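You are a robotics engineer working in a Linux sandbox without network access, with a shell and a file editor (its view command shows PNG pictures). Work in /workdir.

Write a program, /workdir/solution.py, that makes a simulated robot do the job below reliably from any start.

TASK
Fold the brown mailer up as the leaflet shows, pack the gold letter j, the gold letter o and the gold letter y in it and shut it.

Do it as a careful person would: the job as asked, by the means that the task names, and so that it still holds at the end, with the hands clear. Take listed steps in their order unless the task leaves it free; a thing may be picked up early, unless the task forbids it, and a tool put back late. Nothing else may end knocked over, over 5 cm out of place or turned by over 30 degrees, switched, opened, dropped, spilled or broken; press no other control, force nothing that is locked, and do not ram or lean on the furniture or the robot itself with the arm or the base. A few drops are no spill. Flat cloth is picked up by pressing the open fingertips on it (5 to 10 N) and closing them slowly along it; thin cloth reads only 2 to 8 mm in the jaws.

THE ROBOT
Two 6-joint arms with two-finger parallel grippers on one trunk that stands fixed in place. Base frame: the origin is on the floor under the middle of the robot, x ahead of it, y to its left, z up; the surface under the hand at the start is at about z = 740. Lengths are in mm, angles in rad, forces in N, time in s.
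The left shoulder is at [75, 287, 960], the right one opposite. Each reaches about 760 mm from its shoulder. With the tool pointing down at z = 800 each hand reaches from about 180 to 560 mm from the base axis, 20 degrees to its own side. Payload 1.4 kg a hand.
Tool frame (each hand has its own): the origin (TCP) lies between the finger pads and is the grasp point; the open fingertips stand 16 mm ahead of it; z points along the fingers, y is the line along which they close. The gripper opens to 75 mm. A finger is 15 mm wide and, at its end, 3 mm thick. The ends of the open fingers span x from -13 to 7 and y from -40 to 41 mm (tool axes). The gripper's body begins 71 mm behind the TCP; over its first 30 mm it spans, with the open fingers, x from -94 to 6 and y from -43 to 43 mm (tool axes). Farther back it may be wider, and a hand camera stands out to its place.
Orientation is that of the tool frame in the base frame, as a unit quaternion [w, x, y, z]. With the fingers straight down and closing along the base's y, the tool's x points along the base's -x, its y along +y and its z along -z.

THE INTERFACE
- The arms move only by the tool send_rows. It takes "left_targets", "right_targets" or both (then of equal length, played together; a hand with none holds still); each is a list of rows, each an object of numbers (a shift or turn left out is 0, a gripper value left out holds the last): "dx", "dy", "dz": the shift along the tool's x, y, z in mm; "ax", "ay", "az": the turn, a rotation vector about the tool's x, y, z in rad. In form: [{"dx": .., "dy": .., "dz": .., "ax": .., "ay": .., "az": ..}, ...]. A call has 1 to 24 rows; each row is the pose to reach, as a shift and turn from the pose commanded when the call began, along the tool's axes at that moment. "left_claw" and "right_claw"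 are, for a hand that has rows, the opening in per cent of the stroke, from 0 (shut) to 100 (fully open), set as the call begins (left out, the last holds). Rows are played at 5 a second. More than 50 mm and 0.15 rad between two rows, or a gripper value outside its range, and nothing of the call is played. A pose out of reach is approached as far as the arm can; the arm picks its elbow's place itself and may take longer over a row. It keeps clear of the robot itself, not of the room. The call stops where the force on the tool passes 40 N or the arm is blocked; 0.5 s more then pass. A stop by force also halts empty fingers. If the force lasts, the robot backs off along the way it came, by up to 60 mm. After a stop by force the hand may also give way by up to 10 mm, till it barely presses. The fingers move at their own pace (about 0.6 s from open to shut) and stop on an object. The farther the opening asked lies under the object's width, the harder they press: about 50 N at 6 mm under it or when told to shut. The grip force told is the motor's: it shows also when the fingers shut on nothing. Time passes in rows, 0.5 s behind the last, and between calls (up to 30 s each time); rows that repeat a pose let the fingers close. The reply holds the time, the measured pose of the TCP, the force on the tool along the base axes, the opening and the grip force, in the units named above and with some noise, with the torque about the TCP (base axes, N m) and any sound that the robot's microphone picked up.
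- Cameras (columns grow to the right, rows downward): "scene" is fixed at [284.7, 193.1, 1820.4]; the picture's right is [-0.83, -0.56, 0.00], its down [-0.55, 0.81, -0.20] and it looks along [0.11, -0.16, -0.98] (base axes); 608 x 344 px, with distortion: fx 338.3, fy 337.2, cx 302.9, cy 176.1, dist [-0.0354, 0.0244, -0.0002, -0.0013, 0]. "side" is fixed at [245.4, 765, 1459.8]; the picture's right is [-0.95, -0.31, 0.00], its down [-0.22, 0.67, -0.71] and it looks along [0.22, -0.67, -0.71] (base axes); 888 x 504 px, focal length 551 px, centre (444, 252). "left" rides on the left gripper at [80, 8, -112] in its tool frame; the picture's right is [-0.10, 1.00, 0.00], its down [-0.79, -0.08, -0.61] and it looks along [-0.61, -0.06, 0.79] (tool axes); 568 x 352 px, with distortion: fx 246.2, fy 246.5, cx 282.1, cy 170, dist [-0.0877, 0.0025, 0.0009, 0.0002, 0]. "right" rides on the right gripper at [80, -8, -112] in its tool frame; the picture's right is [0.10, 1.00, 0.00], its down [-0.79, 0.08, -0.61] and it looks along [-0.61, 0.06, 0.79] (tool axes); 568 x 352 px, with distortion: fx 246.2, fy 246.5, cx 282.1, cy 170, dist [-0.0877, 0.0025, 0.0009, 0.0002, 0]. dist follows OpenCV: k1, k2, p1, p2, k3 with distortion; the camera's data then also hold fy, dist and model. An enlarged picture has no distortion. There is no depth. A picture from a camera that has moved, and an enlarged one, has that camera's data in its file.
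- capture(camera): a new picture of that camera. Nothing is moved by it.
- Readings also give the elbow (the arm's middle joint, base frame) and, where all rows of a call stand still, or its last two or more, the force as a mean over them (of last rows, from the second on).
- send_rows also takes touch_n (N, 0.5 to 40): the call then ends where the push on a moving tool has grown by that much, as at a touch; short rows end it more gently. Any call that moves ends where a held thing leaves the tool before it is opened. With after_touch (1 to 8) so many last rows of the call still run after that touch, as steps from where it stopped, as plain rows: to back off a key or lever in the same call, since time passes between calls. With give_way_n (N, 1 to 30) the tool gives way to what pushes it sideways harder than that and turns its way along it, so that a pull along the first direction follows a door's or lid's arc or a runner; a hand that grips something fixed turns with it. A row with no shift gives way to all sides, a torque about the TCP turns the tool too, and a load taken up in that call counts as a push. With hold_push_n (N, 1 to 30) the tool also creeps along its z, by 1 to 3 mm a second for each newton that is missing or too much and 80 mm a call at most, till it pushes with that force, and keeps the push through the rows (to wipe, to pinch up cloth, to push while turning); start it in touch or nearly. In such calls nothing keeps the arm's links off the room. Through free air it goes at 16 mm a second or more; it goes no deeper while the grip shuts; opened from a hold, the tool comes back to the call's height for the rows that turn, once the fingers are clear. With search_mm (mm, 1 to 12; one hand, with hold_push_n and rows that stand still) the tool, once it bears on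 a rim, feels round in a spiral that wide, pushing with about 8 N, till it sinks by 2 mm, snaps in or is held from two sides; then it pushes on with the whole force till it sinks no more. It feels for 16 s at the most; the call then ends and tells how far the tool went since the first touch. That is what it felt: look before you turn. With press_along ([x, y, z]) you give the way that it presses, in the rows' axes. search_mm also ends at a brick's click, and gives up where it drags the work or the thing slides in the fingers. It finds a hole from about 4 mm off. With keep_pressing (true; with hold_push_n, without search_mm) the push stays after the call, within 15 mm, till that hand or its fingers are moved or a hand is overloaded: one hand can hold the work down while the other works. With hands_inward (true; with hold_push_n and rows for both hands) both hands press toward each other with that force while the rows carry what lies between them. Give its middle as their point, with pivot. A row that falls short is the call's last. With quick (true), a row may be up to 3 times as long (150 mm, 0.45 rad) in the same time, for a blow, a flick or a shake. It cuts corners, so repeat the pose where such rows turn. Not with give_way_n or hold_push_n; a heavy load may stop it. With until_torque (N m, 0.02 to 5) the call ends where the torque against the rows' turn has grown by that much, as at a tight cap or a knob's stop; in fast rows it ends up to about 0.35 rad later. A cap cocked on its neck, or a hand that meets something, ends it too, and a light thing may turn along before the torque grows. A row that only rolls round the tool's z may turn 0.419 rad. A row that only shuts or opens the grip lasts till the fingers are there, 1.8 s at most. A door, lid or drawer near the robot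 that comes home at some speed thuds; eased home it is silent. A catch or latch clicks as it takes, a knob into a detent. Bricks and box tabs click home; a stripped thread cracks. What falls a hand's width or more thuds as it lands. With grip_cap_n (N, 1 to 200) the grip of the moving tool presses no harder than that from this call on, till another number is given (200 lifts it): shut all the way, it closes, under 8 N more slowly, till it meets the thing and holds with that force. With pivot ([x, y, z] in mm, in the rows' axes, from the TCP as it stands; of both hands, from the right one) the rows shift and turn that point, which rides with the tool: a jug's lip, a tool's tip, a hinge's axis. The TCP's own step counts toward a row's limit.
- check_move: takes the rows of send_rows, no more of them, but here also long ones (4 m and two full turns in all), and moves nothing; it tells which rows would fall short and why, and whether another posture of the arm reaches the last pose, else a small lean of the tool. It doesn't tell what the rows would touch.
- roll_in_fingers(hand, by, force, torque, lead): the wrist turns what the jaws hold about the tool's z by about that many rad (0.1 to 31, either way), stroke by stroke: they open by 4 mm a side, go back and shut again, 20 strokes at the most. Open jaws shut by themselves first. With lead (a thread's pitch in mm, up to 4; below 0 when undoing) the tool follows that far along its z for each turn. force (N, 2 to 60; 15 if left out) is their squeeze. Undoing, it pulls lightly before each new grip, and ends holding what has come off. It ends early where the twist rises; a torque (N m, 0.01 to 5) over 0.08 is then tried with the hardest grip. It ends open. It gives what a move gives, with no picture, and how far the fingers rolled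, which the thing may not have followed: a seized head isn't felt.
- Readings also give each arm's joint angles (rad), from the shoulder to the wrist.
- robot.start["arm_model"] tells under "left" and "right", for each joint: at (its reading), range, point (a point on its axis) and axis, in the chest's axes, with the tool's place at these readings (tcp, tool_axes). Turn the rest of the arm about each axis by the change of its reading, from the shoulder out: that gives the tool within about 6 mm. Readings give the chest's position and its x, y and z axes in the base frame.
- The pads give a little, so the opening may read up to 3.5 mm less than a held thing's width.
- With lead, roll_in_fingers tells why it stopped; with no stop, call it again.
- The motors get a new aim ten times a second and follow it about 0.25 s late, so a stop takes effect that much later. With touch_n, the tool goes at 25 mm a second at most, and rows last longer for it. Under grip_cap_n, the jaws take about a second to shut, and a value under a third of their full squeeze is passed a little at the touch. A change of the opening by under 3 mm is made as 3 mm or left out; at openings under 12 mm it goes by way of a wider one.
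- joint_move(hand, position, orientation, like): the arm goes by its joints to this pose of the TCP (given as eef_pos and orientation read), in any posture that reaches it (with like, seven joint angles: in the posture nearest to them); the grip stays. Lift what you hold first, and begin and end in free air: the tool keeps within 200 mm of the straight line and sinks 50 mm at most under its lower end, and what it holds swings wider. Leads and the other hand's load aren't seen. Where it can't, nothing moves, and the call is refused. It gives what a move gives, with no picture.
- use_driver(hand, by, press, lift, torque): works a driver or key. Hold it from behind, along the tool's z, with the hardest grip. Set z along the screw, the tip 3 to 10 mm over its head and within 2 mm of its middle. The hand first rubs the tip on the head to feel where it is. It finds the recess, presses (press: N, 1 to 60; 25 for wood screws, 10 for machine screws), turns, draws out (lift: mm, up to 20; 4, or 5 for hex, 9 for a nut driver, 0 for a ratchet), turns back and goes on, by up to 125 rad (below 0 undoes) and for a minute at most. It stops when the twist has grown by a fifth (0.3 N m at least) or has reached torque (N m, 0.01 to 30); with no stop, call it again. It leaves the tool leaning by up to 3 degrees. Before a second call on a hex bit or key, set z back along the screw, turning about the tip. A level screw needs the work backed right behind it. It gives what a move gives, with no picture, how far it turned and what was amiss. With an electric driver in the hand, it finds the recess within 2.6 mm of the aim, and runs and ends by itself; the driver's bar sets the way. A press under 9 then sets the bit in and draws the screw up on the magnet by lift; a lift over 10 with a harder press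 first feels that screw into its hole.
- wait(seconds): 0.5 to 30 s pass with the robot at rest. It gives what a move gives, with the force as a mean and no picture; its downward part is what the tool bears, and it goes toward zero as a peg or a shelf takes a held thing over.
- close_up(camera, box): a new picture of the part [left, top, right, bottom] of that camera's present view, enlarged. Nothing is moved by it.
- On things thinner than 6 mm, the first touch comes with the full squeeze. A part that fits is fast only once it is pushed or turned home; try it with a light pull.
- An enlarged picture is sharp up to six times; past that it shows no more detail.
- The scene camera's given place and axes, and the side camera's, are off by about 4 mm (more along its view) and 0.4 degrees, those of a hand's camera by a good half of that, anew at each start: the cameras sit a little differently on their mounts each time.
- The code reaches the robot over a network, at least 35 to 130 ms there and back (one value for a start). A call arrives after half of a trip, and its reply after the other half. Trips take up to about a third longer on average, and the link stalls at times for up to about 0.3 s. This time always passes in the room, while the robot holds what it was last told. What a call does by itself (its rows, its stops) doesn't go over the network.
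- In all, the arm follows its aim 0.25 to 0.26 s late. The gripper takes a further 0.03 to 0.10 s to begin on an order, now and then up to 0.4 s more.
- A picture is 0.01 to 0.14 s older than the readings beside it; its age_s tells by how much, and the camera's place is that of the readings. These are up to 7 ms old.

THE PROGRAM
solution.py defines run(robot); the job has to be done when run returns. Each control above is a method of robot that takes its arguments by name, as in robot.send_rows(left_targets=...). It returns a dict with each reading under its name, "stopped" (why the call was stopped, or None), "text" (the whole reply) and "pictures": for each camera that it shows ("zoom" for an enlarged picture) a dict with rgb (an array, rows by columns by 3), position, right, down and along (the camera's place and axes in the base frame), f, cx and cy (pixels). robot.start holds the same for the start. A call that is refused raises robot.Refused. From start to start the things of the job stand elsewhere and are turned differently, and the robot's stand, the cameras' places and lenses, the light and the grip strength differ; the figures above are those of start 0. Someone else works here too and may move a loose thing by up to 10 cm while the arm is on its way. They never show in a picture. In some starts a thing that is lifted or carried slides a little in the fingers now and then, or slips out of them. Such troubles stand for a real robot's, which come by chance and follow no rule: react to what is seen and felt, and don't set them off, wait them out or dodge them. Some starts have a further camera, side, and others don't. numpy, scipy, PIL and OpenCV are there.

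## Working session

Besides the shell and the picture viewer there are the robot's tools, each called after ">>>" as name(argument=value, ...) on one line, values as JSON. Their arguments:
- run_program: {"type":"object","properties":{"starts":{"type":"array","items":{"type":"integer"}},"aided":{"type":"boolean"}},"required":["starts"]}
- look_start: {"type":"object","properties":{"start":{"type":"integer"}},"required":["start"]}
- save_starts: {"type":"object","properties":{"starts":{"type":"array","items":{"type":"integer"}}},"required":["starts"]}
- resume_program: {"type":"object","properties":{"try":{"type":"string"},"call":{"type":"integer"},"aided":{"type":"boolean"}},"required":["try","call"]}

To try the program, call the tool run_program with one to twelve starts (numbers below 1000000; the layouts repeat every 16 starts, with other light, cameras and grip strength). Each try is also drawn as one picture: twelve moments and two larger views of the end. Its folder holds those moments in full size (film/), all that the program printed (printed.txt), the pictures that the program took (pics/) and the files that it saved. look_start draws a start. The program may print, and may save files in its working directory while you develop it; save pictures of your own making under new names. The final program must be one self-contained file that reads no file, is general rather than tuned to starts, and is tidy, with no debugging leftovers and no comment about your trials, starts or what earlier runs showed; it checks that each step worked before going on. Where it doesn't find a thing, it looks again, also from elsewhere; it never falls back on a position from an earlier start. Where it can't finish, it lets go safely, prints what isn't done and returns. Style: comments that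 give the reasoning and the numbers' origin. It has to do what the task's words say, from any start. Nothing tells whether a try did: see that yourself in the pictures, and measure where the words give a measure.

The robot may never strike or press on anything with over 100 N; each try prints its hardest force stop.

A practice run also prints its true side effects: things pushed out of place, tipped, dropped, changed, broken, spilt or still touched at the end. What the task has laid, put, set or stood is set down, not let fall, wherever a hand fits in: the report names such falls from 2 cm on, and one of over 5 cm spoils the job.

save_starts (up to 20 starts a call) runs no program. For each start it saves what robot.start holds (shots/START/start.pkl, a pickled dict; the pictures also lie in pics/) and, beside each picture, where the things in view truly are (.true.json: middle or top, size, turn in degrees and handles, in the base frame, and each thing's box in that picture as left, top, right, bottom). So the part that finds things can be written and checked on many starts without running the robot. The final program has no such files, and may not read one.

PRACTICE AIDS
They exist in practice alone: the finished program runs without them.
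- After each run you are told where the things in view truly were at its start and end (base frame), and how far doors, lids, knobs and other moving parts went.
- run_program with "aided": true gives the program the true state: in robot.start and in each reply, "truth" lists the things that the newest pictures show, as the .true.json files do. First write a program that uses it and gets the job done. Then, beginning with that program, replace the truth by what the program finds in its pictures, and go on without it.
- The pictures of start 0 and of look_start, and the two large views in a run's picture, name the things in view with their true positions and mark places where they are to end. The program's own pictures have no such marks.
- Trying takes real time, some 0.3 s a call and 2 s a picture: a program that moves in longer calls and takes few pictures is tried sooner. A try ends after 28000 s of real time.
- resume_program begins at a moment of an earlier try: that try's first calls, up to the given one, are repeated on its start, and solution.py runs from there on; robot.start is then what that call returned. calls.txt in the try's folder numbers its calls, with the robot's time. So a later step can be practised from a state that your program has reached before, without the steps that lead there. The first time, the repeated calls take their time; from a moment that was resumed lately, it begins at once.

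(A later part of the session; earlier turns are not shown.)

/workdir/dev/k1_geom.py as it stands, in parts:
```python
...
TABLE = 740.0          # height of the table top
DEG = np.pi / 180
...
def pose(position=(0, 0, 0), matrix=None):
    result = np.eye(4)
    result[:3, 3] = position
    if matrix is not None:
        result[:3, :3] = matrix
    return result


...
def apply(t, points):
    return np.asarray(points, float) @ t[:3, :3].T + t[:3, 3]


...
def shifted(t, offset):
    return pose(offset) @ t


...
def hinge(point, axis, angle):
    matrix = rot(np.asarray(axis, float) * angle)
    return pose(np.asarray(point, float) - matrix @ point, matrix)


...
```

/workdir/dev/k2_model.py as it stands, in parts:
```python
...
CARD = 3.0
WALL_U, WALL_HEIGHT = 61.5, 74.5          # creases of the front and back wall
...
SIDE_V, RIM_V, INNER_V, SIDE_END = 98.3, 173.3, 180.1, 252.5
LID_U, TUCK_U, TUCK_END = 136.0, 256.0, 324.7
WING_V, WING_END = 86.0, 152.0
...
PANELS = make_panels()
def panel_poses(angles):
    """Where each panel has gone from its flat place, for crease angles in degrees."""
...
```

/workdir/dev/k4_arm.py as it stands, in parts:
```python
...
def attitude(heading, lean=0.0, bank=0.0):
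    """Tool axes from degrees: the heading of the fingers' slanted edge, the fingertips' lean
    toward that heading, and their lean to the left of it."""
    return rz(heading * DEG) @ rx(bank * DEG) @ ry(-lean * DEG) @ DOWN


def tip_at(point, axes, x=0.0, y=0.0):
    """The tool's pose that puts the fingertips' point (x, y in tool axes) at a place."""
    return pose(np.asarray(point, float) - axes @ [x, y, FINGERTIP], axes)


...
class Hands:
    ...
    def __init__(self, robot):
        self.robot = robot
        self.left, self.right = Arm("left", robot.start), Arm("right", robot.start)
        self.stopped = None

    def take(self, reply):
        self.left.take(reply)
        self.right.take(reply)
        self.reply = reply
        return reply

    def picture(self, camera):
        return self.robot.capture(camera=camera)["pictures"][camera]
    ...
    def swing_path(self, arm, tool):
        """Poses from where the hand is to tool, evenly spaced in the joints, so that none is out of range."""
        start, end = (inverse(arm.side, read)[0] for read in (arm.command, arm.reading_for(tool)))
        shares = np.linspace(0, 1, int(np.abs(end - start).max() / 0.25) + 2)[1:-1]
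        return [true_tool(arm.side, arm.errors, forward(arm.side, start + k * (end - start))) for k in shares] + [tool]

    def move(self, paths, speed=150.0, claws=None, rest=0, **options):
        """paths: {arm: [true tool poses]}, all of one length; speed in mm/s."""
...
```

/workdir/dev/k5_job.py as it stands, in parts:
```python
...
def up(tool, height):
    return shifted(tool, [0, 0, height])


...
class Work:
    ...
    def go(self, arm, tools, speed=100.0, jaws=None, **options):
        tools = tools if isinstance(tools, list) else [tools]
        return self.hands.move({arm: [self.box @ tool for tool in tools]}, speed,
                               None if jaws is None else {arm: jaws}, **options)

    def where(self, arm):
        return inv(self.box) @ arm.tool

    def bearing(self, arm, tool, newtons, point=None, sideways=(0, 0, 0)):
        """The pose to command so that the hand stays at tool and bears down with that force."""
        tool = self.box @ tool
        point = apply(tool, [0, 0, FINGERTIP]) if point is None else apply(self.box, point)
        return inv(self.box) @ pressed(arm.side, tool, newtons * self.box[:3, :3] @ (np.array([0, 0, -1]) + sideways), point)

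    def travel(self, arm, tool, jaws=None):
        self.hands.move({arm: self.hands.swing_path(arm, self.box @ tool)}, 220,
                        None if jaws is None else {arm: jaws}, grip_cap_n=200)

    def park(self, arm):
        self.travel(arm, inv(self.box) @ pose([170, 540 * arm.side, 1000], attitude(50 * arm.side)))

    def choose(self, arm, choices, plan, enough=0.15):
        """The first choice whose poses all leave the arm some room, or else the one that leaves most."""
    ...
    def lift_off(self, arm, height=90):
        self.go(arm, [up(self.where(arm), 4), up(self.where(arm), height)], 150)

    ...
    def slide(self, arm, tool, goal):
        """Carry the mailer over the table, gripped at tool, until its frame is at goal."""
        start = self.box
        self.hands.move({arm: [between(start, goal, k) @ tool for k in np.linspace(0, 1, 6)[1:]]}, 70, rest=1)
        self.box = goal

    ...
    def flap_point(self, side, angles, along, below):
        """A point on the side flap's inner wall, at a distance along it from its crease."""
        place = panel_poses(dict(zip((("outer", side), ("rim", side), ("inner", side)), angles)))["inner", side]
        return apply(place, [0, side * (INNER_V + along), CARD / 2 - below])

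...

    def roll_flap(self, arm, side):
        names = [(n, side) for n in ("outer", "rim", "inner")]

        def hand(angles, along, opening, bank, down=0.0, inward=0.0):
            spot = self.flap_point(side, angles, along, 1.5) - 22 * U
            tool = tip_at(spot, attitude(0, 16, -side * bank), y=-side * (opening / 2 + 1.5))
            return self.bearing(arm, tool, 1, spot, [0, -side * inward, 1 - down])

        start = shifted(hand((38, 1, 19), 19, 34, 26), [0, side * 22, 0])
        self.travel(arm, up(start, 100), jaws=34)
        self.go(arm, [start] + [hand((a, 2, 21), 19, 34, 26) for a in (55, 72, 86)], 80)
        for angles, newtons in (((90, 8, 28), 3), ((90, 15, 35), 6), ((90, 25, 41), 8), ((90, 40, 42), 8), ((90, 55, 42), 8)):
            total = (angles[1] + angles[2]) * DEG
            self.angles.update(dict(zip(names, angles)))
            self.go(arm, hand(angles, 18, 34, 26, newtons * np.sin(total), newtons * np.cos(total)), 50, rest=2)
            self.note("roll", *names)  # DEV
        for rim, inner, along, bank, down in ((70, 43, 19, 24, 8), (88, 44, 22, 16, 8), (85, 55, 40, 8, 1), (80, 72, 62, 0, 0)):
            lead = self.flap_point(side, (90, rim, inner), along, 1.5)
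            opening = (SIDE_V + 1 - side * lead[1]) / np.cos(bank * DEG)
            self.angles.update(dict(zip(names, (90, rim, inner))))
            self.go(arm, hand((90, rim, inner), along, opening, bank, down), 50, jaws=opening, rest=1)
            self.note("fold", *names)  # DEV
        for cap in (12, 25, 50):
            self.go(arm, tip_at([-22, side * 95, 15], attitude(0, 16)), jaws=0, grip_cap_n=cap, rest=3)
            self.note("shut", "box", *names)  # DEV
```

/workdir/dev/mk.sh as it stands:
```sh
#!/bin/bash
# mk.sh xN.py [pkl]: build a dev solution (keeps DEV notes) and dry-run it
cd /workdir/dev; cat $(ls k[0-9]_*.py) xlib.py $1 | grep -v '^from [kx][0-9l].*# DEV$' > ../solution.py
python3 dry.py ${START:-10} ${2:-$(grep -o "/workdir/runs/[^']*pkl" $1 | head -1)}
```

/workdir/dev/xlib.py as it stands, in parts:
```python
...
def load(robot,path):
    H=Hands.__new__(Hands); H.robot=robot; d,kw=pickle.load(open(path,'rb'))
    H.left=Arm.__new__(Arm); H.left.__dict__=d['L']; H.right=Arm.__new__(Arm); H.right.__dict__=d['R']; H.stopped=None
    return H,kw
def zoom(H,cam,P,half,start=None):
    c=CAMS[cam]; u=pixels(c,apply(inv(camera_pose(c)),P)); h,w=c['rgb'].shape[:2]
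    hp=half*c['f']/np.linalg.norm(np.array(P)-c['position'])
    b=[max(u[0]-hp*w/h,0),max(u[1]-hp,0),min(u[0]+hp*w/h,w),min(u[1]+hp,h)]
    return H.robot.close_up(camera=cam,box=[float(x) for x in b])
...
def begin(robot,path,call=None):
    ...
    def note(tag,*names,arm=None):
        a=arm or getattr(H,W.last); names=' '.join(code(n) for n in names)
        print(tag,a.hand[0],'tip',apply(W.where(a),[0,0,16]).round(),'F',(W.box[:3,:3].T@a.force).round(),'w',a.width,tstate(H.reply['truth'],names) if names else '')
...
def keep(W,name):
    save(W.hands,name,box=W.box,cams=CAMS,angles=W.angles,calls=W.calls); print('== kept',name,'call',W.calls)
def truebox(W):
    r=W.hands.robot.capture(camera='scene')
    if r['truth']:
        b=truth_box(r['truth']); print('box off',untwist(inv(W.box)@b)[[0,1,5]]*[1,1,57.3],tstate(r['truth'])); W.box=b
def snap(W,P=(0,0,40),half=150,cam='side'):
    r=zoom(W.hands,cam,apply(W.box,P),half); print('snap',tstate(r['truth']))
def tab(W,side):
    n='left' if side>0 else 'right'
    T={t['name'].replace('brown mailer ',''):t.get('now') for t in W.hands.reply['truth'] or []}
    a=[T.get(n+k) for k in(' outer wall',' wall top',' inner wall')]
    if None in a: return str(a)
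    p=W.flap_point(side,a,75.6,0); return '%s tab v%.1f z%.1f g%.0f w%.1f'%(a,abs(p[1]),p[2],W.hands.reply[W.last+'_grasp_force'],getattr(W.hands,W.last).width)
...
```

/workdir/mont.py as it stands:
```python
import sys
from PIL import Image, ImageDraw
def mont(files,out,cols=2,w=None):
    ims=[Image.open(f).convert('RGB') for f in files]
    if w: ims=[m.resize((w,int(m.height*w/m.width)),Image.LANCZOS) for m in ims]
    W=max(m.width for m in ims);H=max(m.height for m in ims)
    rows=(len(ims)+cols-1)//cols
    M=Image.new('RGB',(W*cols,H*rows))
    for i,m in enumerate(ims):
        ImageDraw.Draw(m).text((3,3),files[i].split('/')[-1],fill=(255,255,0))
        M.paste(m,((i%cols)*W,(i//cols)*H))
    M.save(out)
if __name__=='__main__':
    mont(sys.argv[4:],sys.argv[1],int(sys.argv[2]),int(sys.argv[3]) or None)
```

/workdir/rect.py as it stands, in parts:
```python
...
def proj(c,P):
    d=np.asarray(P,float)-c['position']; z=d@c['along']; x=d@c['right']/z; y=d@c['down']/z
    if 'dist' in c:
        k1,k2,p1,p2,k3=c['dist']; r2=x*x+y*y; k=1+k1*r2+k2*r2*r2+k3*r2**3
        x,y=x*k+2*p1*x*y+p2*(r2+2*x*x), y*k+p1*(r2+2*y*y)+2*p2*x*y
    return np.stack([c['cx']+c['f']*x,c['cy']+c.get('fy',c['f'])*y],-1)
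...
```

```bash
cd /workdir/dev && python3 - <<'E'
import re
s=open('k5_job.py').read()
i=s.index('    def roll_flap(')
s=s[:i]+'''    def wall_grip(self, side, bank=0.0):
        """Tool pose with the jaws deep over a side wall; a positive bank has the fingertips outward."""
        return tip_at([-18, side * 95, 22], attitude(0, 16, side * bank))

    def roll_flap(self, arm, side):
        names = [(n, side) for n in ("outer", "rim", "inner")]

        def hand(angles, along, opening, bank, down=0.0, inward=0.0):
            spot = self.flap_point(side, angles, along, 1.5) - 22 * U
            tool = tip_at(spot, attitude(0, 16, -side * bank), y=-side * (opening / 2 + 1.5))
            return self.bearing(arm, tool, 1, spot, [0, -side * inward, 1 - down])

        rise = [hand((a, 2, 21), np.interp(a, (20, 50), (55, 19)), 34, 26)
                for a in np.linspace(self.angles["outer", side] - 6, 86, 6)]
        start = shifted(rise[0], [0, side * 25, 0])
        self.travel(arm, up(start, 100), jaws=34)
        self.go(arm, [start] + rise, 80)
        self.note("up", "box", *names)  # DEV
        for angles, newtons in (((90, 8, 28), 3), ((90, 15, 35), 6), ((90, 25, 41), 8), ((90, 40, 42), 8), ((90, 55, 42), 8)):
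            total = (angles[1] + angles[2]) * DEG
            self.angles.update(dict(zip(names, angles)))
            self.go(arm, hand(angles, 18, 34, 26, newtons * np.sin(total), newtons * np.cos(total)), 50, rest=2)
            self.note("roll", *names)  # DEV
        for rim, inner, along, bank, down in ((70, 43, 19, 24, 8), (88, 44, 22, 16, 8), (85, 55, 40, 8, 1), (80, 72, 62, 0, 0)):
            lead = self.flap_point(side, (90, rim, inner), along, 1.5)
            opening = (SIDE_V + 1 - side * lead[1]) / np.cos(bank * DEG)
            self.angles.update(dict(zip(names, (90, rim, inner))))
            self.go(arm, hand((90, rim, inner), along, opening, bank, down), 50, jaws=opening, rest=1)
            self.note("fold", *names)  # DEV
        self.go(arm, up(self.wall_grip(side), -5), jaws=0, grip_cap_n=25, rest=3)
        self.note("shut", "box", *names)  # DEV

    def seat_tabs(self, arm, side):
        """Rolling the clamped hand shears the inner wall down along the outer one, a millimetre a stroke."""
        clicks = 0
        for stroke in range(6):
            self.go(arm, self.where(arm), jaws=18, grip_cap_n=200, rest=1)
            self.go(arm, self.wall_grip(side, -4), 60, rest=1)
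            self.go(arm, self.wall_grip(side, -4), jaws=0, rest=3)
            self.go(arm, [self.bearing(arm, self.wall_grip(side, bank), 7) for bank in (0, 4, 8, 12)], 25, rest=2)
            self.note("rolled", *[(n, side) for n in ("outer", "rim", "inner")])  # DEV
            self.go(arm, self.where(arm), 40)
            if self.hands.clicks - self.clicks_before >= 2:
                break
'''
open('k5_job.py','w').write(s)
s=open('k4_arm.py').read()
s=s.replace('''        self.reply = reply
        return reply
''','''        self.reply = reply
        self.clicks += str(reply.get("heard", "")).count("click")
        return reply
''').replace('''        self.stopped = None

    def take''','''        self.stopped = None
        self.clicks = 0

    def take''')
open('k4_arm.py','w').write(s)
s=open('xlib.py').read()
s=s.replace("H.stopped=None\n    return H,kw","H.stopped=None; H.clicks=0\n    return H,kw")
open('xlib.py','w').write(s)
E
cat > x16.py <<'E'
from xlib import *  # DEV
def run(robot):
    W=begin(robot,'/workdir/runs/038_start10/f.pkl'); L,R=W.left,W.right; H=W.hands
    N=[(n,1) for n in('outer','rim','inner')]
    W.lift_off(R,70); W.note('R off','box','front','back',*N)
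    W.go(R,shifted(W.where(R),[0,-120,60]),150)
    W.go(L,W.wall_grip(1),60,rest=1); W.go(L,W.wall_grip(1),jaws=0,grip_cap_n=40,rest=2); W.note('grip','box',*N)
    truebox(W)
    W.slide(L,W.where(L),pose([385,140,TABLE])); truebox(W)
    keep(W,'g')
    W.angles.update({('outer',-1):16,'front':90,'back':90}); W.angles.update({n:90 for n in N})
    W.roll_flap(R,-1)
    keep(W,'h')
    W.clicks_before=H.clicks
    W.seat_tabs(R,-1); print(H.clicks,tab(W,-1))
    keep(W,'i'); snap(W)
E
./mk.sh x16.py; CARD=1 ./mk.sh x16.py
```

```text
!!  seat_tabs 769 r wrists 8 call 22 
!!  seat_tabs 771 r wrists 8 call 23 
!!  seat_tabs 766 r wrists 8 call 24 
dry ok, calls 50
!!  lift_off 557 r card ('outer', -1) -10 call 0 
!!  lift_off 557 r card ('rim', -1) -10 call 0 
!!  lift_off 557 r card ('inner', -1) -13 call 0 
!!  lift_off 557 r card front -4 call 0 
!!  lift_off 557 r card ('front ear', -1) -5 call 0 
!!  lift_off 557 r card ('back ear', -1) -3 call 0 
!!  lift_off 557 r card ('wing', -1) -5 call 0 
!!  run l card ('front ear', 1) -1 call 3 
!!  run l card ('back ear', 1) -1 call 3 
!!  run l card ('outer', 1) -3 call 3 
!!  run l card ('rim', 1) -3 call 3 
!!  run l card ('inner', 1) -7 call 3 
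!!  slide 624 l card ('front ear', 1) -7 call 5 
!!  slide 624 l card ('back ear', 1) -1 call 5 
!!  slide 624 l card ('wing', 1) -7 call 5 
!!  slide 624 l card ('outer', 1) -10 call 5 
!!  slide 624 l card ('rim', 1) -10 call 5 
!!  slide 624 l card ('inner', 1) -10 call 5 
!!  slide 624 l card lid -12 call 5 
!!  roll_flap 746 r card ('inner', -1) -2 call 8 
!!  roll_flap 759 r card ('front ear', -1) -1 call 18 
!!  roll_flap 759 r card ('back ear', -1) -1 call 18 
!!  roll_flap 759 r card ('outer', -1) -3 call 18 
!!  roll_flap 759 r card ('rim', -1) -3 call 18 
!!  roll_flap 759 r card ('inner', -1) -9 call 18 
!!  seat_tabs 766 r card ('inner', -1) -6 call 19 
!!  seat_tabs 767 r card ('inner', -1) -6 call 35 
!!  seat_tabs 768 r card ('front ear', -1) -3 call 31 
!!  seat_tabs 768 r card ('back ear', -1) -2 call 26 
!!  seat_tabs 768 r card ('outer', -1) -1 call 41 
!!  seat_tabs 768 r card ('rim', -1) -7 call 26 
!!  seat_tabs 768 r card ('inner', -1) -9 call 31 
!!  seat_tabs 769 r card ('front ear', -1) -9 call 37 
!!  seat_tabs 769 r card ('back ear', -1) -4 call 27 
!!  seat_tabs 769 r card ('outer', -1) -10 call 47 
!!  seat_tabs 769 r card ('rim', -1) -10 call 37 
!!  seat_tabs 769 r card ('inner', -1) -8 call 32 
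!!  seat_tabs 769 r wrists 6 call 27 
!!  seat_tabs 771 r wrists 6 call 28 
!!  seat_tabs 771 r card ('front ear', -1) -7 call 23 
!!  seat_tabs 771 r card ('back ear', -1) -0 call 23 
!!  seat_tabs 771 r card ('outer', -1) -6 call 23 
!!  seat_tabs 771 r card ('rim', -1) -8 call 28 
!!  seat_tabs 771 r card ('inner', -1) -8 call 28 
!!  seat_tabs 766 r wrists 6 call 34 
!!  seat_tabs 766 r card ('front ear', -1) -2 call 34 
!!  seat_tabs 766 r card ('back ear', -1) -0 call 34 
!!  seat_tabs 766 r card ('outer', -1) -6 call 34 
!!  seat_tabs 766 r card ('rim', -1) -6 call 34 
!!  seat_tabs 767 r card ('front ear', -1) 1 call 35 
!!  seat_tabs 767 r card ('outer', -1) -2 call 35 
!!  seat_tabs 767 r card ('rim', -1) -2 call 35 
dry ok, calls 50
```

>>> resume_program(try="runs/038_start10", call=251, aided=true)

```text
start 10: the program ran to its end; ended at 542 s after 30 calls; force stops 0; side effects: joy box right side is still touched; joy box right inner is still touched; joy box left side is still touched; joy box left inner is still touched; picture: runs/039_start10/film.png
truly, at the start (base frame, mm): brown mailer middle [358.0, 60.0, 741.0], turned -82.0 degrees; gold letter j middle [638.0, -323.0, 757.0], turned -109.0 degrees; brown mailer inside top [362.0, 60.0, 743.0], turned -82.0 degrees; gold letter o middle [554.0, -295.0, 757.0], turned -109.0 degrees; gold letter y middle [471.0, -267.0, 757.0], turned -109.0 degrees; brown mailer front wall middle [260.0, 46.0, 741.0], turned to 0.0 degrees (shut 90.0, open 0.0); brown mailer right front ear middle [278.0, -75.0, 741.0], turned to 0.0 degrees (shut 90.0, open 0.0); brown mailer right outer wall middle [376.0, -75.0, 741.0], turned to 0.0 degrees (shut 90.0, open 0.0); brown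 mailer left front ear middle [245.0, 168.0, 741.0], turned to -0.0 degrees (shut 90.0, open 0.0); brown mailer right wall top middle [382.0, -116.0, 741.0], turned to 0.0 degrees (shut 90.0, open 0.0); brown mailer left outer wall middle [340.0, 194.0, 741.0], turned to 0.0 degrees (shut 90.0, open 0.0); brown mailer back wall middle [456.0, 73.0, 741.0], turned to -0.0 degrees (shut 90.0, open 0.0); brown mailer right back ear middle [471.0, -49.0, 741.0], turned to 0.0 degrees (shut 90.0, open 0.0); brown mailer right inner wall middle [387.0, -156.0, 741.0], turned to 0.0 degrees (shut 90.0, open 0.0); brown mailer left wall top middle [335.0, 235.0, 741.0], turned to 0.0 degrees (shut 90.0, open 0.0); brown mailer left back ear middle [439.0, 194.0, 741.0], turned to 0.0 degrees (shut 90.0, open 0.0)
truly, at the end (base frame, mm): brown mailer middle [389.0, 155.0, 748.0], turned -87.0 degrees; gold letter j middle [638.0, -323.0, 757.0], turned -109.0 degrees; gold letter o middle [554.0, -295.0, 757.0], turned -109.0 degrees; gold letter y middle [471.0, -267.0, 757.0], turned -109.0 degrees; brown mailer left front ear middle [351.0, 250.0, 778.0], turned to 89.9 degrees (shut 90.0, open 0.0); brown mailer right front ear middle [359.0, 61.0, 790.0], turned to 89.9 degrees (shut 90.0, open 0.0); brown mailer right outer wall middle [393.0, 59.0, 792.0], turned to 90.3 degrees (shut 90.0, open 0.0); brown mailer left outer wall middle [384.0, 255.0, 779.0], turned to 90.3 degrees (shut 90.0, open 0.0); brown mailer left inner wall middle [385.0, 248.0, 781.0], turned to 93.8 degrees (shut 90.0, open 0.0); brown mailer right inner wall middle [393.0, 66.0, 792.0], turned to 95.4 degrees (shut 90.0, open 0.0); brown mailer left wall top middle [385.0, 253.0, 817.0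], turned to 86.6 degrees (shut 90.0, open 0.0); brown mailer right wall top middle [393.0, 65.0, 829.0], turned to 85.0 degrees (shut 90.0, open 0.0); brown mailer right back ear middle [427.0, 64.0, 790.0], turned to 89.9 degrees (shut 90.0, open 0.0); brown mailer front wall middle [327.0, 154.0, 786.0], turned to 89.9 degrees (shut 90.0, open 0.0); brown mailer back wall middle [451.0, 160.0, 785.0], turned to 89.5 degrees (shut 90.0, open 0.0); brown mailer left lid wing middle [449.0, 281.0, 875.0], turned to -1.3 degrees (shut 90.0, open 0.0)
truly, parts that move: brown mailer front wall turns from 90 (shut) to 0 (open) degrees: 0 at the start, 0 to 90.3 on the way, 89.9 at the end; brown mailer right front ear turns from 90 (shut) to 0 (open) degrees: 0 at the start, 0 to 95.1 on the way, 89.9 at the end; brown mailer right outer wall turns from 90 (shut) to 0 (open) degrees: 0 at the start, 0 to 90.4 on the way, 90.3 at the end; brown mailer left front ear turns from 90 (shut) to 0 (open) degrees: -0 at the start, -0 to 90 on the way, 89.9 at the end; brown mailer right wall top turns from 90 (shut) to 0 (open) degrees: 0 at the start, 0 to 98.1 on the way, 85 at the end; brown mailer left outer wall turns from 90 (shut) to 0 (open) degrees: 0 at the start, 0 to 90.4 on the way, 90.3 at the end; brown mailer back wall turns from 90 (shut) to 0 (open) degrees: -0 at the start, -0 to 91 on the way, 89.5 at the end; brown mailer right back ear turns from 90 (shut) to 0 (open) degrees: 0 at the start, 0 to 90.8 on the way, 89.9 at the end
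R off r tip [  1. -69. 139.] F [-1. -1. -0.] w 65.9 box[379, 181, 741] y25 t0 B=91 F=90 Li=94 Lo=90 Lt=85
grip l tip [-23.  94.  22.] F [-0. -0.  1.] w 8.9 box[379, 182, 741] y25 t0 Li=95 Lo=90 Lt=86
box off [ 1.8 -0.8  1. ] box[379, 182, 741] y25 t0 B=90 F=90 Lfe=90 Li=95 Lid=-1 Lo=90 Lt=86 Lw=-1 Ri=18 Rt=1 Rw=-1
box off [-3.  3.  1.] box[382, 143, 742] y1 t0 B=90 F=90 Lfe=90 Li=95 Lid=-2 Lo=90 Lt=86 Lw=-1 Rbe=87 Rw=-1 Tk=0
== kept g call 258
up r tip [ -21. -119.   95.] F [-1. -2.  1.] w 34.0 box[382, 145, 742] y1 t0 Ri=25 Ro=83 Rt=5
roll r tip [ -22. -104.   93.] F [3. 0. 2.] w 34.0 Rt=8 Ri=29 Ro=90
roll r tip [-22. -99.  90.] F [ 0. -4.  3.] w 34.0 Rt=14 Ri=38 Ro=90
roll r tip [-23. -96.  84.] F [ 0. -3.  5.] w 34.0 Rt=27 Ri=42 Ro=90
roll r tip [-22. -94.  77.] F [-0.  1.  6.] w 34.0 Rt=48 Ri=42 Ro=90
roll r tip [-23. -98.  65.] F [1. 0. 6.] w 34.4 Rt=85 Ri=42 Ro=87
fold r tip [-24. -92.  58.] F [ 1. -1.  4.] w 28.5 Rt=98 Ri=41 Ro=89
fold r tip [-26. -90.  51.] F [-2. -1.  4.] w 25.5 Rt=98 Ri=50 Ro=89
fold r tip [-26. -84.  47.] F [-1. -3.  1.] w 34.8 Rt=98 Ri=44 Ro=89
fold r tip [-22. -81.  34.] F [-1. -2.  2.] w 37.7 Ri=51 Ro=89 Rt=98
shut r tip [-18. -89.  26.] F [-1. -2.  7.] w 22.9 box[383, 144, 742] y1 t0 Ri=78 Ro=90 Rt=88
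== kept h call 270
  * 271 stopped in row 2 (right hand): the held thing left the tool; the commanded pose is now the measured one
rolled r tip [-16. -84.  27.] F [ -4. -10.   7.] w 9.2 Ro=90 Ri=103 Rt=78
  * 278 left_mean force: [0.17, -0.64, 2.47] | right_mean force: [0.3, 2.62, 0.21] | heard: click, click
rolled r tip [-17. -84.  28.] F [ -4. -10.   8.] w 9.2 Ro=90 Ri=95 Rt=86
2 [90.3, 85.0, 95.4] tab v92.1 z1.5 g59 w9.2
== kept i call 280
snap box[389, 155, 748] y3 t4 B=90 F=90 Lfe=90 Li=94 Lo=90 Lt=87 Rbe=90 Rfe=90 Ri=95 Ro=90 Rt=85
```

```bash
cd /workdir; cd dev; cat > x17.py <<'E'
from xlib import *  # DEV
def run(robot):
    W=begin(robot,'/workdir/runs/039_start10/i.pkl'); L,R=W.left,W.right; H=W.hands
    W.go(R,W.where(R),jaws=26,grip_cap_n=200,rest=1); W.go(R,W.wall_grip(-1),50); W.go(R,up(W.wall_grip(-1),90),150)
    W.go(L,W.where(L),jaws=26,grip_cap_n=200,rest=1); W.go(L,W.wall_grip(1),50); W.go(L,up(W.wall_grip(1),90),150)
    for a in (L,R): W.go(a,shifted(W.where(a),[0,a.side*110,10]),200); W.park(a)
    truebox(W); keep(W,'j')
    zoom(H,'scene',[554,-295,757],100); snap(W,(0,0,100),200); snap(W,(0,0,60),150,'scene')
    for P in ([471,-267,757],[554,-295,757]):
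        A=attitude(0,-12); T=pose(np.array(P)-(A@[-.61,.06,.79])*190-A@[80,-8,-112],A)
        H.move({R:H.swing_path(R,T)},200,{R:75}); H.take(H.robot.wait(seconds=.5)); r=H.robot.capture(camera='right')
    print([t for t in r['truth'] if 'letter' in t['name']])
E
./mk.sh x17.py; python3 -c "
import json
d=json.load(open('/workdir/shots/10/pics/000_scene.true.json'))
print(type(d), list(d)[:5])
for t in d.get('things',d.get('truth',[])):
    if 'letter' in t['name'] or 'inside' in t['name'] or 'board' in t['name']: print(t)
"
```

```text
<class 'dict'> ['time_s', 'things']
{'name': 'gold letter j', 'centre': [638.0, -323.0, 757.0], 'size': [44.0, 57.0, 16.0], 'yaw': -109.0, 'tilt': 0, 'foot_top_z': [749.0, 765.0], 'box': [203, 222, 223, 238]}
{'name': 'brown mailer inside', 'top': [362.0, 60.0, 743.0], 'size': [152.0, 96.0], 'yaw': -82.0}
{'name': 'gold letter o', 'centre': [554.0, -295.0, 757.0], 'size': [45.0, 57.0, 16.0], 'yaw': -109.0, 'tilt': 0, 'foot_top_z': [749.0, 765.0], 'box': [221, 199, 238, 216]}
{'name': 'gold letter y', 'centre': [471.0, -267.0, 757.0], 'size': [45.0, 57.0, 16.0], 'yaw': -109.0, 'tilt': 0, 'foot_top_z': [749.0, 765.0], 'box': [235, 175, 250, 194]}!!  run r joint -13 call 17 [0.  1.4 0.2 1.6 0.  0. ]
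dry ok, calls 20
```

```bash
cd /workdir/dev; sed -i 's/for P in (\[471,-267,757\],\[554,-295,757\]):/for P,ln in (([471,-267,757],-12),([554,-295,757],12)):/; s/A=attitude(0,-12)/A=attitude(0,ln)/' x17.py; ./mk.sh x17.py
```

```text
dry ok, calls 20
```

>>> resume_program(try="runs/039_start10", call=280, aided=true)

```text
start 10: the program ran to its end; ended at 565 s after 20 calls; force stops 0; side effects: none; picture: runs/040_start10/film.png
truly, at the start (base frame, mm): brown mailer middle [358.0, 60.0, 741.0], turned -82.0 degrees; gold letter j middle [638.0, -323.0, 757.0], turned -109.0 degrees; brown mailer inside top [362.0, 60.0, 743.0], turned -82.0 degrees; gold letter o middle [554.0, -295.0, 757.0], turned -109.0 degrees; gold letter y middle [471.0, -267.0, 757.0], turned -109.0 degrees; brown mailer front wall middle [260.0, 46.0, 741.0], turned to 0.0 degrees (shut 90.0, open 0.0); brown mailer right front ear middle [278.0, -75.0, 741.0], turned to 0.0 degrees (shut 90.0, open 0.0); brown mailer right outer wall middle [376.0, -75.0, 741.0], turned to 0.0 degrees (shut 90.0, open 0.0); brown mailer left front ear middle [245.0, 168.0, 741.0], turned to -0.0 degrees (shut 90.0, open 0.0); brown mailer right wall top middle [382.0, -116.0, 741.0], turned to 0.0 degrees (shut 90.0, open 0.0); brown mailer left outer wall middle [340.0, 194.0, 741.0], turned to 0.0 degrees (shut 90.0, open 0.0); brown mailer back wall middle [456.0, 73.0, 741.0], turned to -0.0 degrees (shut 90.0, open 0.0); brown mailer right back ear middle [471.0, -49.0, 741.0], turned to 0.0 degrees (shut 90.0, open 0.0); brown mailer right inner wall middle [387.0, -156.0, 741.0], turned to 0.0 degrees (shut 90.0, open 0.0); brown mailer left wall top middle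 [335.0, 235.0, 741.0], turned to 0.0 degrees (shut 90.0, open 0.0); brown mailer left back ear middle [439.0, 194.0, 741.0], turned to 0.0 degrees (shut 90.0, open 0.0)
truly, at the end (base frame, mm): brown mailer middle [388.0, 150.0, 741.0], turned -90.0 degrees; gold letter j middle [638.0, -323.0, 757.0], turned -109.0 degrees; gold letter o middle [554.0, -295.0, 757.0], turned -109.0 degrees; gold letter y middle [472.0, -268.0, 757.0], turned -112.0 degrees; order board middle [554.0, -295.0, 744.0], turned -109.0 degrees; brown mailer right lid wing middle [453.0, 35.0, 876.0], turned to -1.2 degrees (shut 90.0, open 0.0); brown mailer right back ear middle [422.0, 55.0, 778.0], turned to 89.6 degrees (shut 90.0, open 0.0); brown mailer right outer wall middle [388.0, 51.0, 779.0], turned to 89.7 degrees (shut 90.0, open 0.0); brown mailer right wall top middle [388.0, 55.0, 817.0], turned to 84.6 degrees (shut 90.0, open 0.0); brown mailer right inner wall middle [388.0, 58.0, 780.0], turned to 94.8 degrees (shut 90.0, open 0.0); brown mailer right front ear middle [354.0, 54.0, 778.0], turned to 89.6 degrees (shut 90.0, open 0.0); brown mailer left wall top middle [387.0, 245.0, 817.0], turned to 84.2 degrees (shut 90.0, open 0.0); brown mailer left lid wing middle [452.0, 265.0, 876.0], turned to -1.3 degrees (shut 90.0, open 0.0); brown mailer left front ear middle [353.0, 245.0, 778.0], turned to 89.6 degrees (shut 90.0, open 0.0); brown mailer left outer wall middle [387.0, 248.0, 779.0], turned to 89.7 degrees (shut 90.0, open 0.0); brown mailer left inner wall middle [387.0, 241.0, 780.0], turned to 95.2 degrees (shut 90.0, open 0.0)
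truly, parts that move: brown mailer front wall turns from 90 (shut) to 0 (open) degrees: 0 at the start, 0 to 90.3 on the way, 89.9 at the end; brown mailer right front ear turns from 90 (shut) to 0 (open) degrees: 0 at the start, 0 to 93.3 on the way, 89.6 at the end; brown mailer right outer wall turns from 90 (shut) to 0 (open) degrees: 0 at the start, 0 to 90.4 on the way, 89.7 at the end; brown mailer left front ear turns from 90 (shut) to 0 (open) degrees: -0 at the start, -0 to 90 on the way, 89.6 at the end; brown mailer right wall top turns from 90 (shut) to 0 (open) degrees: 0 at the start, 0 to 98.1 on the way, 84.6 at the end; brown mailer left outer wall turns from 90 (shut) to 0 (open) degrees: 0 at the start, 0 to 90.3 on the way, 89.7 at the end; brown mailer back wall turns from 90 (shut) to 0 (open) degrees: -0 at the start, -0 to 90.9 on the way, 89.5 at the end; brown mailer right back ear turns from 90 (shut) to 0 (open) degrees: 0 at the start, 0 to 90 on the way, 89.6 at the end
box off [ 6.1  6.9 -1. ] box[388, 150, 741] y0 t0 Lbe=90 Lfe=90 Li=95 Lo=90 Lt=84 Lw=-1
== kept j call 291
snap box[388, 150, 741] y0 t0 Lbe=90 Lfe=90 Li=95 Lo=90 Lt=84 Lw=-1
snap box[388, 150, 741] y0 t0 Lbe=90 Lfe=90 Li=95 Lo=90 Lt=84 Lw=-1
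[{'name': 'gold letter j', 'centre': [638.0, -323.0, 757.0], 'size': [44.0, 57.0, 16.0], 'yaw': -109.0, 'tilt': 0, 'foot_top_z': [749.0, 765.0]}, {'name': 'gold letter o', 'centre': [554.0, -295.0, 757.0], 'size': [45.0, 57.0, 16.0], 'yaw': -109.0, 'tilt': 0, 'foot_top_z': [749.0, 765.0]}, {'name': 'gold letter y', 'centre': [472.0, -268.0, 757.0], 'size': [45.0, 57.0, 16.0], 'yaw': -112.0, 'tilt': 0, 'foot_top_z': [749.0, 765.0]}]
```

```bash
cd /workdir; ls runs/040_start10/pics | grep png; python3 mont.py pics/m.png 3 600 $(ls runs/040_start10/pics/*.png | tail -5)
```

```text
348_scene.png
349_zoom.png
350_zoom.png
351_zoom.png
354_right.png
357_right.png
```

View /workdir/pics/m.png

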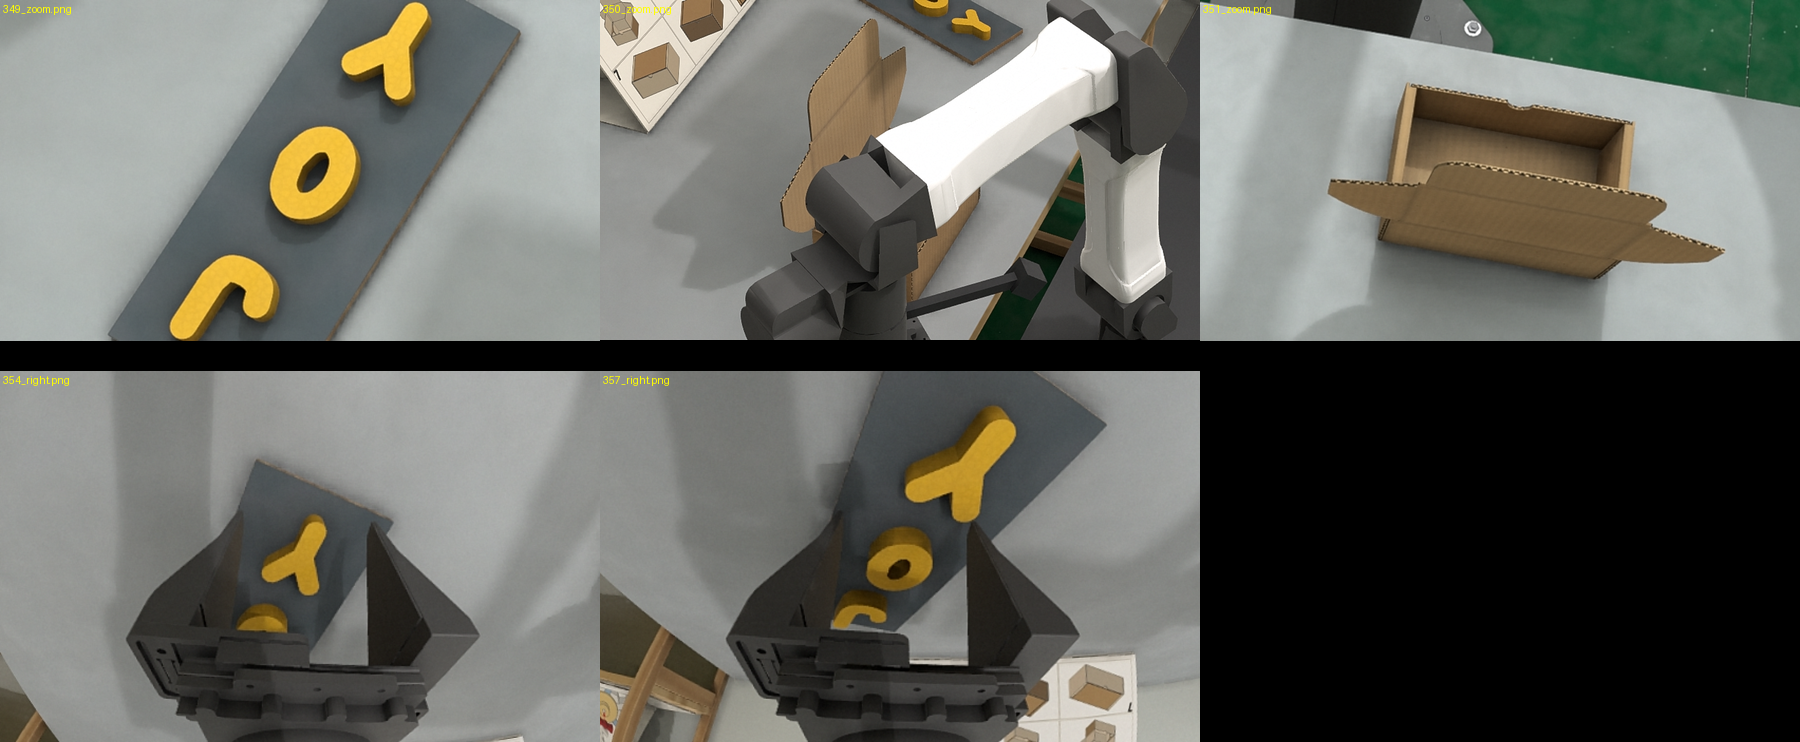

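```bash
cd /workdir; python3 - <<'E'
import json,glob,numpy as np
for s in range(16):
    T={}
    for f in glob.glob(f'shots/{s}/pics/*.true.json'):
        for t in json.load(open(f))['things']: T[t['name']]=t
    o=[]
    for n in 'joy':
        t=T.get('gold letter '+n)
        if t:
            c=t['centre']; o.append('%s(%d,%d) r%d a%d'%(n,c[0],c[1],np.hypot(c[0]-60,c[1]+300),np.degrees(np.arctan2(c[1]+300,c[0]-60)))); y=t['yaw']; sz=t['size']
    b=T.get('order board')
    if b:
        a=np.radians(b['yaw']); R=np.array([[np.cos(a),-np.sin(a)],[np.sin(a),np.cos(a)]])
        C=np.array(b['centre'][:2])+np.array([[1,1],[1,-1],[-1,1],[-1,-1]])*np.array(b['size'][:2])/2@R.T
        C=C[np.argsort(-C[:,1])][:2].round().astype(int).tolist()
    print(s,*o,'yaw',y,b and (b['size'],C), [n for n in T if 'mailer' not in n and 'letter' not in n and 'board' not in n])
E
```

```text
0 j(430,-298) r370 a0 o(384,-223) r333 a13 y(338,-148) r316 a28 yaw -148.0 ([110.0, 270.0, 9.0], [[359, -79], [266, -138]]) []
1 j(440,-59) r449 a32 o(528,-49) r531 a28 y(615,-38) r613 a25 yaw 97.0 None []
2 j(534,-303) r474 a0 o(456,-263) r397 a5 y(377,-223) r326 a13 yaw -117.0 ([110.0, 270.0, 9.0], [[361, -153], [311, -251]]) []
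3 j(444,-96) r434 a27 o(393,-168) r358 a21 y(343,-240) r289 a11 yaw -35.0 ([110.0, 270.0, 9.0], [[425, -26], [515, -89]]) []
4 j(487,-126) r461 a22 o(574,-111) r547 a20 y(660,-96) r633 a18 yaw 100.0 None []
5 j(246,-182) r220 a32 o(334,-181) r298 a23 y(422,-180) r381 a18 yaw 91.0 ([110.0, 270.0, 9.0], [[468, -124], [198, -128]]) []
6 j(273,-222) r226 a20 o(346,-272) r287 a5 y(419,-321) r359 a-3 yaw 56.0 ([110.0, 270.0, 9.0], [[265, -151], [203, -242]]) []
7 j(317,-154) r295 a29 o(374,-220) r324 a14 y(433,-286) r373 a2 yaw 41.0 None []
8 j(399,-75) r406 a33 o(487,-71) r484 a28 y(574,-67) r564 a24 yaw 93.0 None []
9 j(532,-318) r472 a-2 o(445,-302) r385 a0 y(359,-287) r299 a2 yaw -100.0 ([110.0, 270.0, 9.0], [[322, -224], [587, -271]]) []
10 j(638,-323) r578 a-2 o(554,-295) r494 a0 y(471,-267) r412 a4 yaw -109.0 None []
11 j(621,-192) r571 a10 o(533,-194) r484 a12 y(445,-197) r398 a14 yaw -88.0 None []
12 j(549,-147) r512 a17 o(462,-144) r431 a21 y(374,-140) r352 a27 yaw -92.0 None []
13 j(461,-166) r422 a18 o(544,-194) r495 a12 y(628,-221) r573 a7 yaw 72.0 None []
14 j(557,-138) r522 a18 o(580,-53) r575 a25 y(602,32) r635 a31 yaw 165.0 None []
15 j(487,-324) r427 a-3 o(420,-267) r361 a5 y(352,-211) r305 a16 yaw -130.0 ([110.0, 270.0, 9.0], [[352, -138], [281, -222]]) []
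```

```bash
cd /workdir
cat rect.py; python3 - <<'E'
from rect import *
c=load('runs/040_start10/pics/349_zoom')
ims=[]
for P in ([638,-323],[554,-295],[471,-267]):
    a=np.radians(-109); S=5
    x,y=np.meshgrid(np.arange(-45,45,1/S),np.arange(45,-45,-1/S))
    W=np.stack([P[0]+x*np.cos(a)-y*np.sin(a),P[1]+x*np.sin(a)+y*np.cos(a),0*x+765],-1)
    m=proj(c,W).astype(np.float32); im=cv2.remap(c['rgb'],m[...,0],m[...,1],cv2.INTER_CUBIC)
    for g in range(-40,41,10):
        k=int((g+45)*S); cv2.line(im,(k,0),(k,449),(255,0,0) if g==0 else (0,0,255),1); cv2.line(im,(0,k),(449,k),(255,0,0) if g==0 else (0,0,255),1)
    ims.append(im)
cv2.imwrite('pics/m.png',np.hstack(ims)[:,:,::-1]); print(c['rgb'].shape,c['position'])
E
```

```text
import json,cv2,numpy as np
def load(p):
    c=json.load(open(p+'.json')); c={k:(np.array(v) if isinstance(v,list) else v) for k,v in c.items()}
    c['rgb']=cv2.imread(p+'.png')[:,:,::-1].copy(); return c
def proj(c,P):
    d=np.asarray(P,float)-c['position']; z=d@c['along']; x=d@c['right']/z; y=d@c['down']/z
    if 'dist' in c:
        k1,k2,p1,p2,k3=c['dist']; r2=x*x+y*y; k=1+k1*r2+k2*r2*r2+k3*r2**3
        x,y=x*k+2*p1*x*y+p2*(r2+2*x*x), y*k+p1*(r2+2*y*y)+2*p2*x*y
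    return np.stack([c['cx']+c['f']*x,c['cy']+c.get('fy',c['f'])*y],-1)
if __name__=='__main__':
    c=load('runs/002_start0/pics/006_zoom')
    a=np.radians(-3.6); S=3
    u,v=np.meshgrid(np.arange(-160,350,1/S),np.arange(270,-270,-1/S))
    P=np.stack([359+u*np.cos(a)-v*np.sin(a),178+u*np.sin(a)+v*np.cos(a),0*u+743],-1)
    m=proj(c,P).astype(np.float32)
    im=cv2.remap(c['rgb'],m[...,0],m[...,1],cv2.INTER_CUBIC)
    im=np.clip(im*1.5,0,255).astype(np.uint8)
    for g in range(-150,350,50):
        cv2.line(im,((g+160)*S,0),((g+160)*S,15),(255,0,0)); cv2.putText(im,str(g),((g+160)*S,30),0,.5,(255,0,0))
    cv2.imwrite('pics/m.png',im[:,:,::-1])
(346, 608, 3) [ 747.5  -16.4 1832.8]
```

View /workdir/pics/m.png

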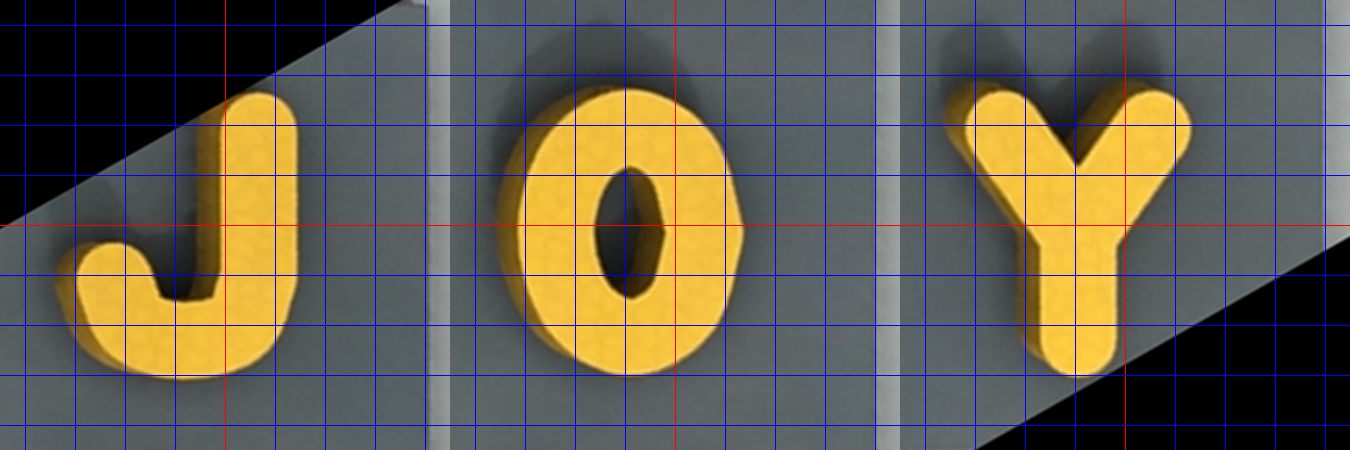

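```bash
cd /workdir/dev
cat >> k5_job.py <<'E'

    def lid_grip(self, side, height):
        """Tool pose with the jaws on the upright lid, from above its corner."""
        return tip_at([WALL_U, side * 52, height], attitude(-side * 90, 45))

    def hold_lid(self, arm):
        tool = self.lid_grip(arm.side, 181)
        self.travel(arm, shifted(tool, [0, arm.side * 75, 110]), jaws=40)
        self.go(arm, [shifted(tool, [0, arm.side * 30, 45]), tool], 120)
        self.go(arm, tool, jaws=0, grip_cap_n=40, rest=2)
        self.note("lid held", "box", "lid", "tuck")  # DEV

    def release_lid(self, arm):
        self.go(arm, self.where(arm), jaws=40, grip_cap_n=200, rest=1)
        self.go(arm, [shifted(self.where(arm), [0, arm.side * out, z]) for out, z in ((30, 45), (85, 110))], 150)

    def fold_wing(self, arm):
        side = arm.side

        def plan(bank):
            def finger(angle, gap=0.0):
                axes = attitude(0, np.interp(angle, (0, 80, 165), (0, 12, 56)), -side * bank)
                place = panel_poses({"back": 90, ("wing", side): angle})["wing", side]
                normal = -place[:3, 2]
                spot = apply(place, [LID_U + 68, side * (WING_V + 44), -gap])
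                return tip_at(spot + normal * (np.abs(normal @ axes[:, :2]) @ [6.5, 3]), axes)

            behind = finger(0, 14)
            return ([shifted(behind, [0, side * 50, 75]), shifted(behind, [0, side * 40, 20]), behind]
                    + [finger(a) for a in (0, 20, 40, 60, 80, 100, 120, 140, 160, 176)] + [finger(176, -9)]
                    + [finger(a) for a in (160, 140, 120, 100, 80)] + [shifted(finger(80), [-10, side * 50, 50])])

        path = plan(self.choose(arm, (45, 55, 35, 25), plan))
        self.travel(arm, up(path[0], 50), jaws=0)
        self.go(arm, path[:4], 120)
        self.go(arm, path[4:8], 80)
        self.note("wing 80", "box", "lid", ("wing", side))  # DEV
        self.go(arm, path[8:14], 80, rest=1)
        self.note("wing over", "box", "lid", ("wing", side))  # DEV
        self.go(arm, path[14:], 100)
        self.angles["wing", side] = 89
        self.note("free", "box", "lid", ("wing", side))  # DEV

    def crease_tuck(self, arm, peak=100):
        grip = self.lid_grip(arm.side, 214)

        def turned(angle):
            return hinge([WALL_U, 0, CARD / 2 + WALL_HEIGHT + TUCK_U - LID_U], -V, angle * DEG) @ grip

        self.go(arm, self.where(arm), jaws=24, grip_cap_n=200, rest=1)
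        self.go(arm, grip)
        self.go(arm, grip, jaws=0, grip_cap_n=40, rest=2)
        self.go(arm, [turned(a) for a in np.linspace(0, peak, 9)[1:]], 80, rest=1)
        self.note("tuck", "box", "lid", "tuck")  # DEV
        rest = self.angles["tuck"] = 0.6 * (peak - 15)
        self.go(arm, [turned(a) for a in np.linspace(peak, rest, 5)[1:]], 90)
        self.go(arm, turned(rest), jaws=34, grip_cap_n=200, rest=1)
        self.go(arm, turned(rest) @ pose([0, 0, -95]), 150)
        self.note("free", "box", "lid", "tuck")  # DEV
E
cat > x18.py <<'E'
from xlib import *  # DEV
def run(robot):
    W=begin(robot,'/workdir/runs/040_start10/j.pkl'); L,R=W.left,W.right; H=W.hands
    W.angles={k:90 for k in PANELS if k!='floor' and k not in('lid','tuck') and k[0]!='wing'}
    W.hold_lid(L); W.fold_wing(R); snap(W,(30,0,130),170,'scene'); W.release_lid(L)
    W.hold_lid(R); W.fold_wing(L); snap(W,(30,0,130),170,'scene'); W.park(L); keep(W,'k')
    W.crease_tuck(R); W.park(R); truebox(W); keep(W,'l'); snap(W,(30,0,130),170,'scene')
E
./mk.sh x18.py; CARD=1 ./mk.sh x18.py 2>&1 | grep card
```

```text
!!  hold_lid 783 l card lid 0 call 2 
!!  hold_lid 783 l card tuck -0 call 2 
!!  fold_wing 808 r card ('wing', -1) 1 call 4 
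!!  fold_wing 809 r card ('wing', -1) -5 call 5 
!!  fold_wing 811 r card lid -0 call 6 
!!  fold_wing 811 r card tuck 1 call 6 
!!  fold_wing 811 r card ('wing', -1) -0 call 6 
!!  fold_wing 813 r card ('wing', -1) -1 call 7 
!!  hold_lid 783 r card lid 0 call 13 
!!  hold_lid 783 r card tuck -0 call 13 
!!  fold_wing 808 l card ('wing', 1) 1 call 15 
!!  fold_wing 809 l card ('wing', 1) -3 call 16 
!!  fold_wing 811 l card lid -0 call 17 
!!  fold_wing 811 l card tuck 0 call 17 
!!  crease_tuck 825 r card tuck -0 call 23 
!!  crease_tuck 826 r card tuck -8 call 24 
!!  crease_tuck 826 r card ('wing', -1) -5 call 24 
!!  crease_tuck 829 r card tuck -7 call 26 !!  travel 781 l joint -38 call 0 [0.2 0.7 0.8 1.9 0.8 1.8]
!!  hold_lid 782 l joint -25 call 1 [0.2 0.6 0.9 1.8 0.8 1.8]
!!  release_lid 788 l joint -42 call 10 [0.2 0.7 0.7 1.9 0.8 1.9]
!!  travel 807 l joint -49 call 14 [0.2 1.  0.2 2.  0.5 0.4]
!!  fold_wing 808 l joint -45 call 15 [0.2 1.1 0.2 2.  0.4 0.2]
!!  crease_tuck 826 r joint -13 call 24 [ 1.   0.8  2.2 -1.7  0.2 -1.7]
!!  crease_tuck 829 r joint 2 call 26 [ 1.   0.7  2.3 -1.5  0.2 -1.6]
dry ok, calls 33
```

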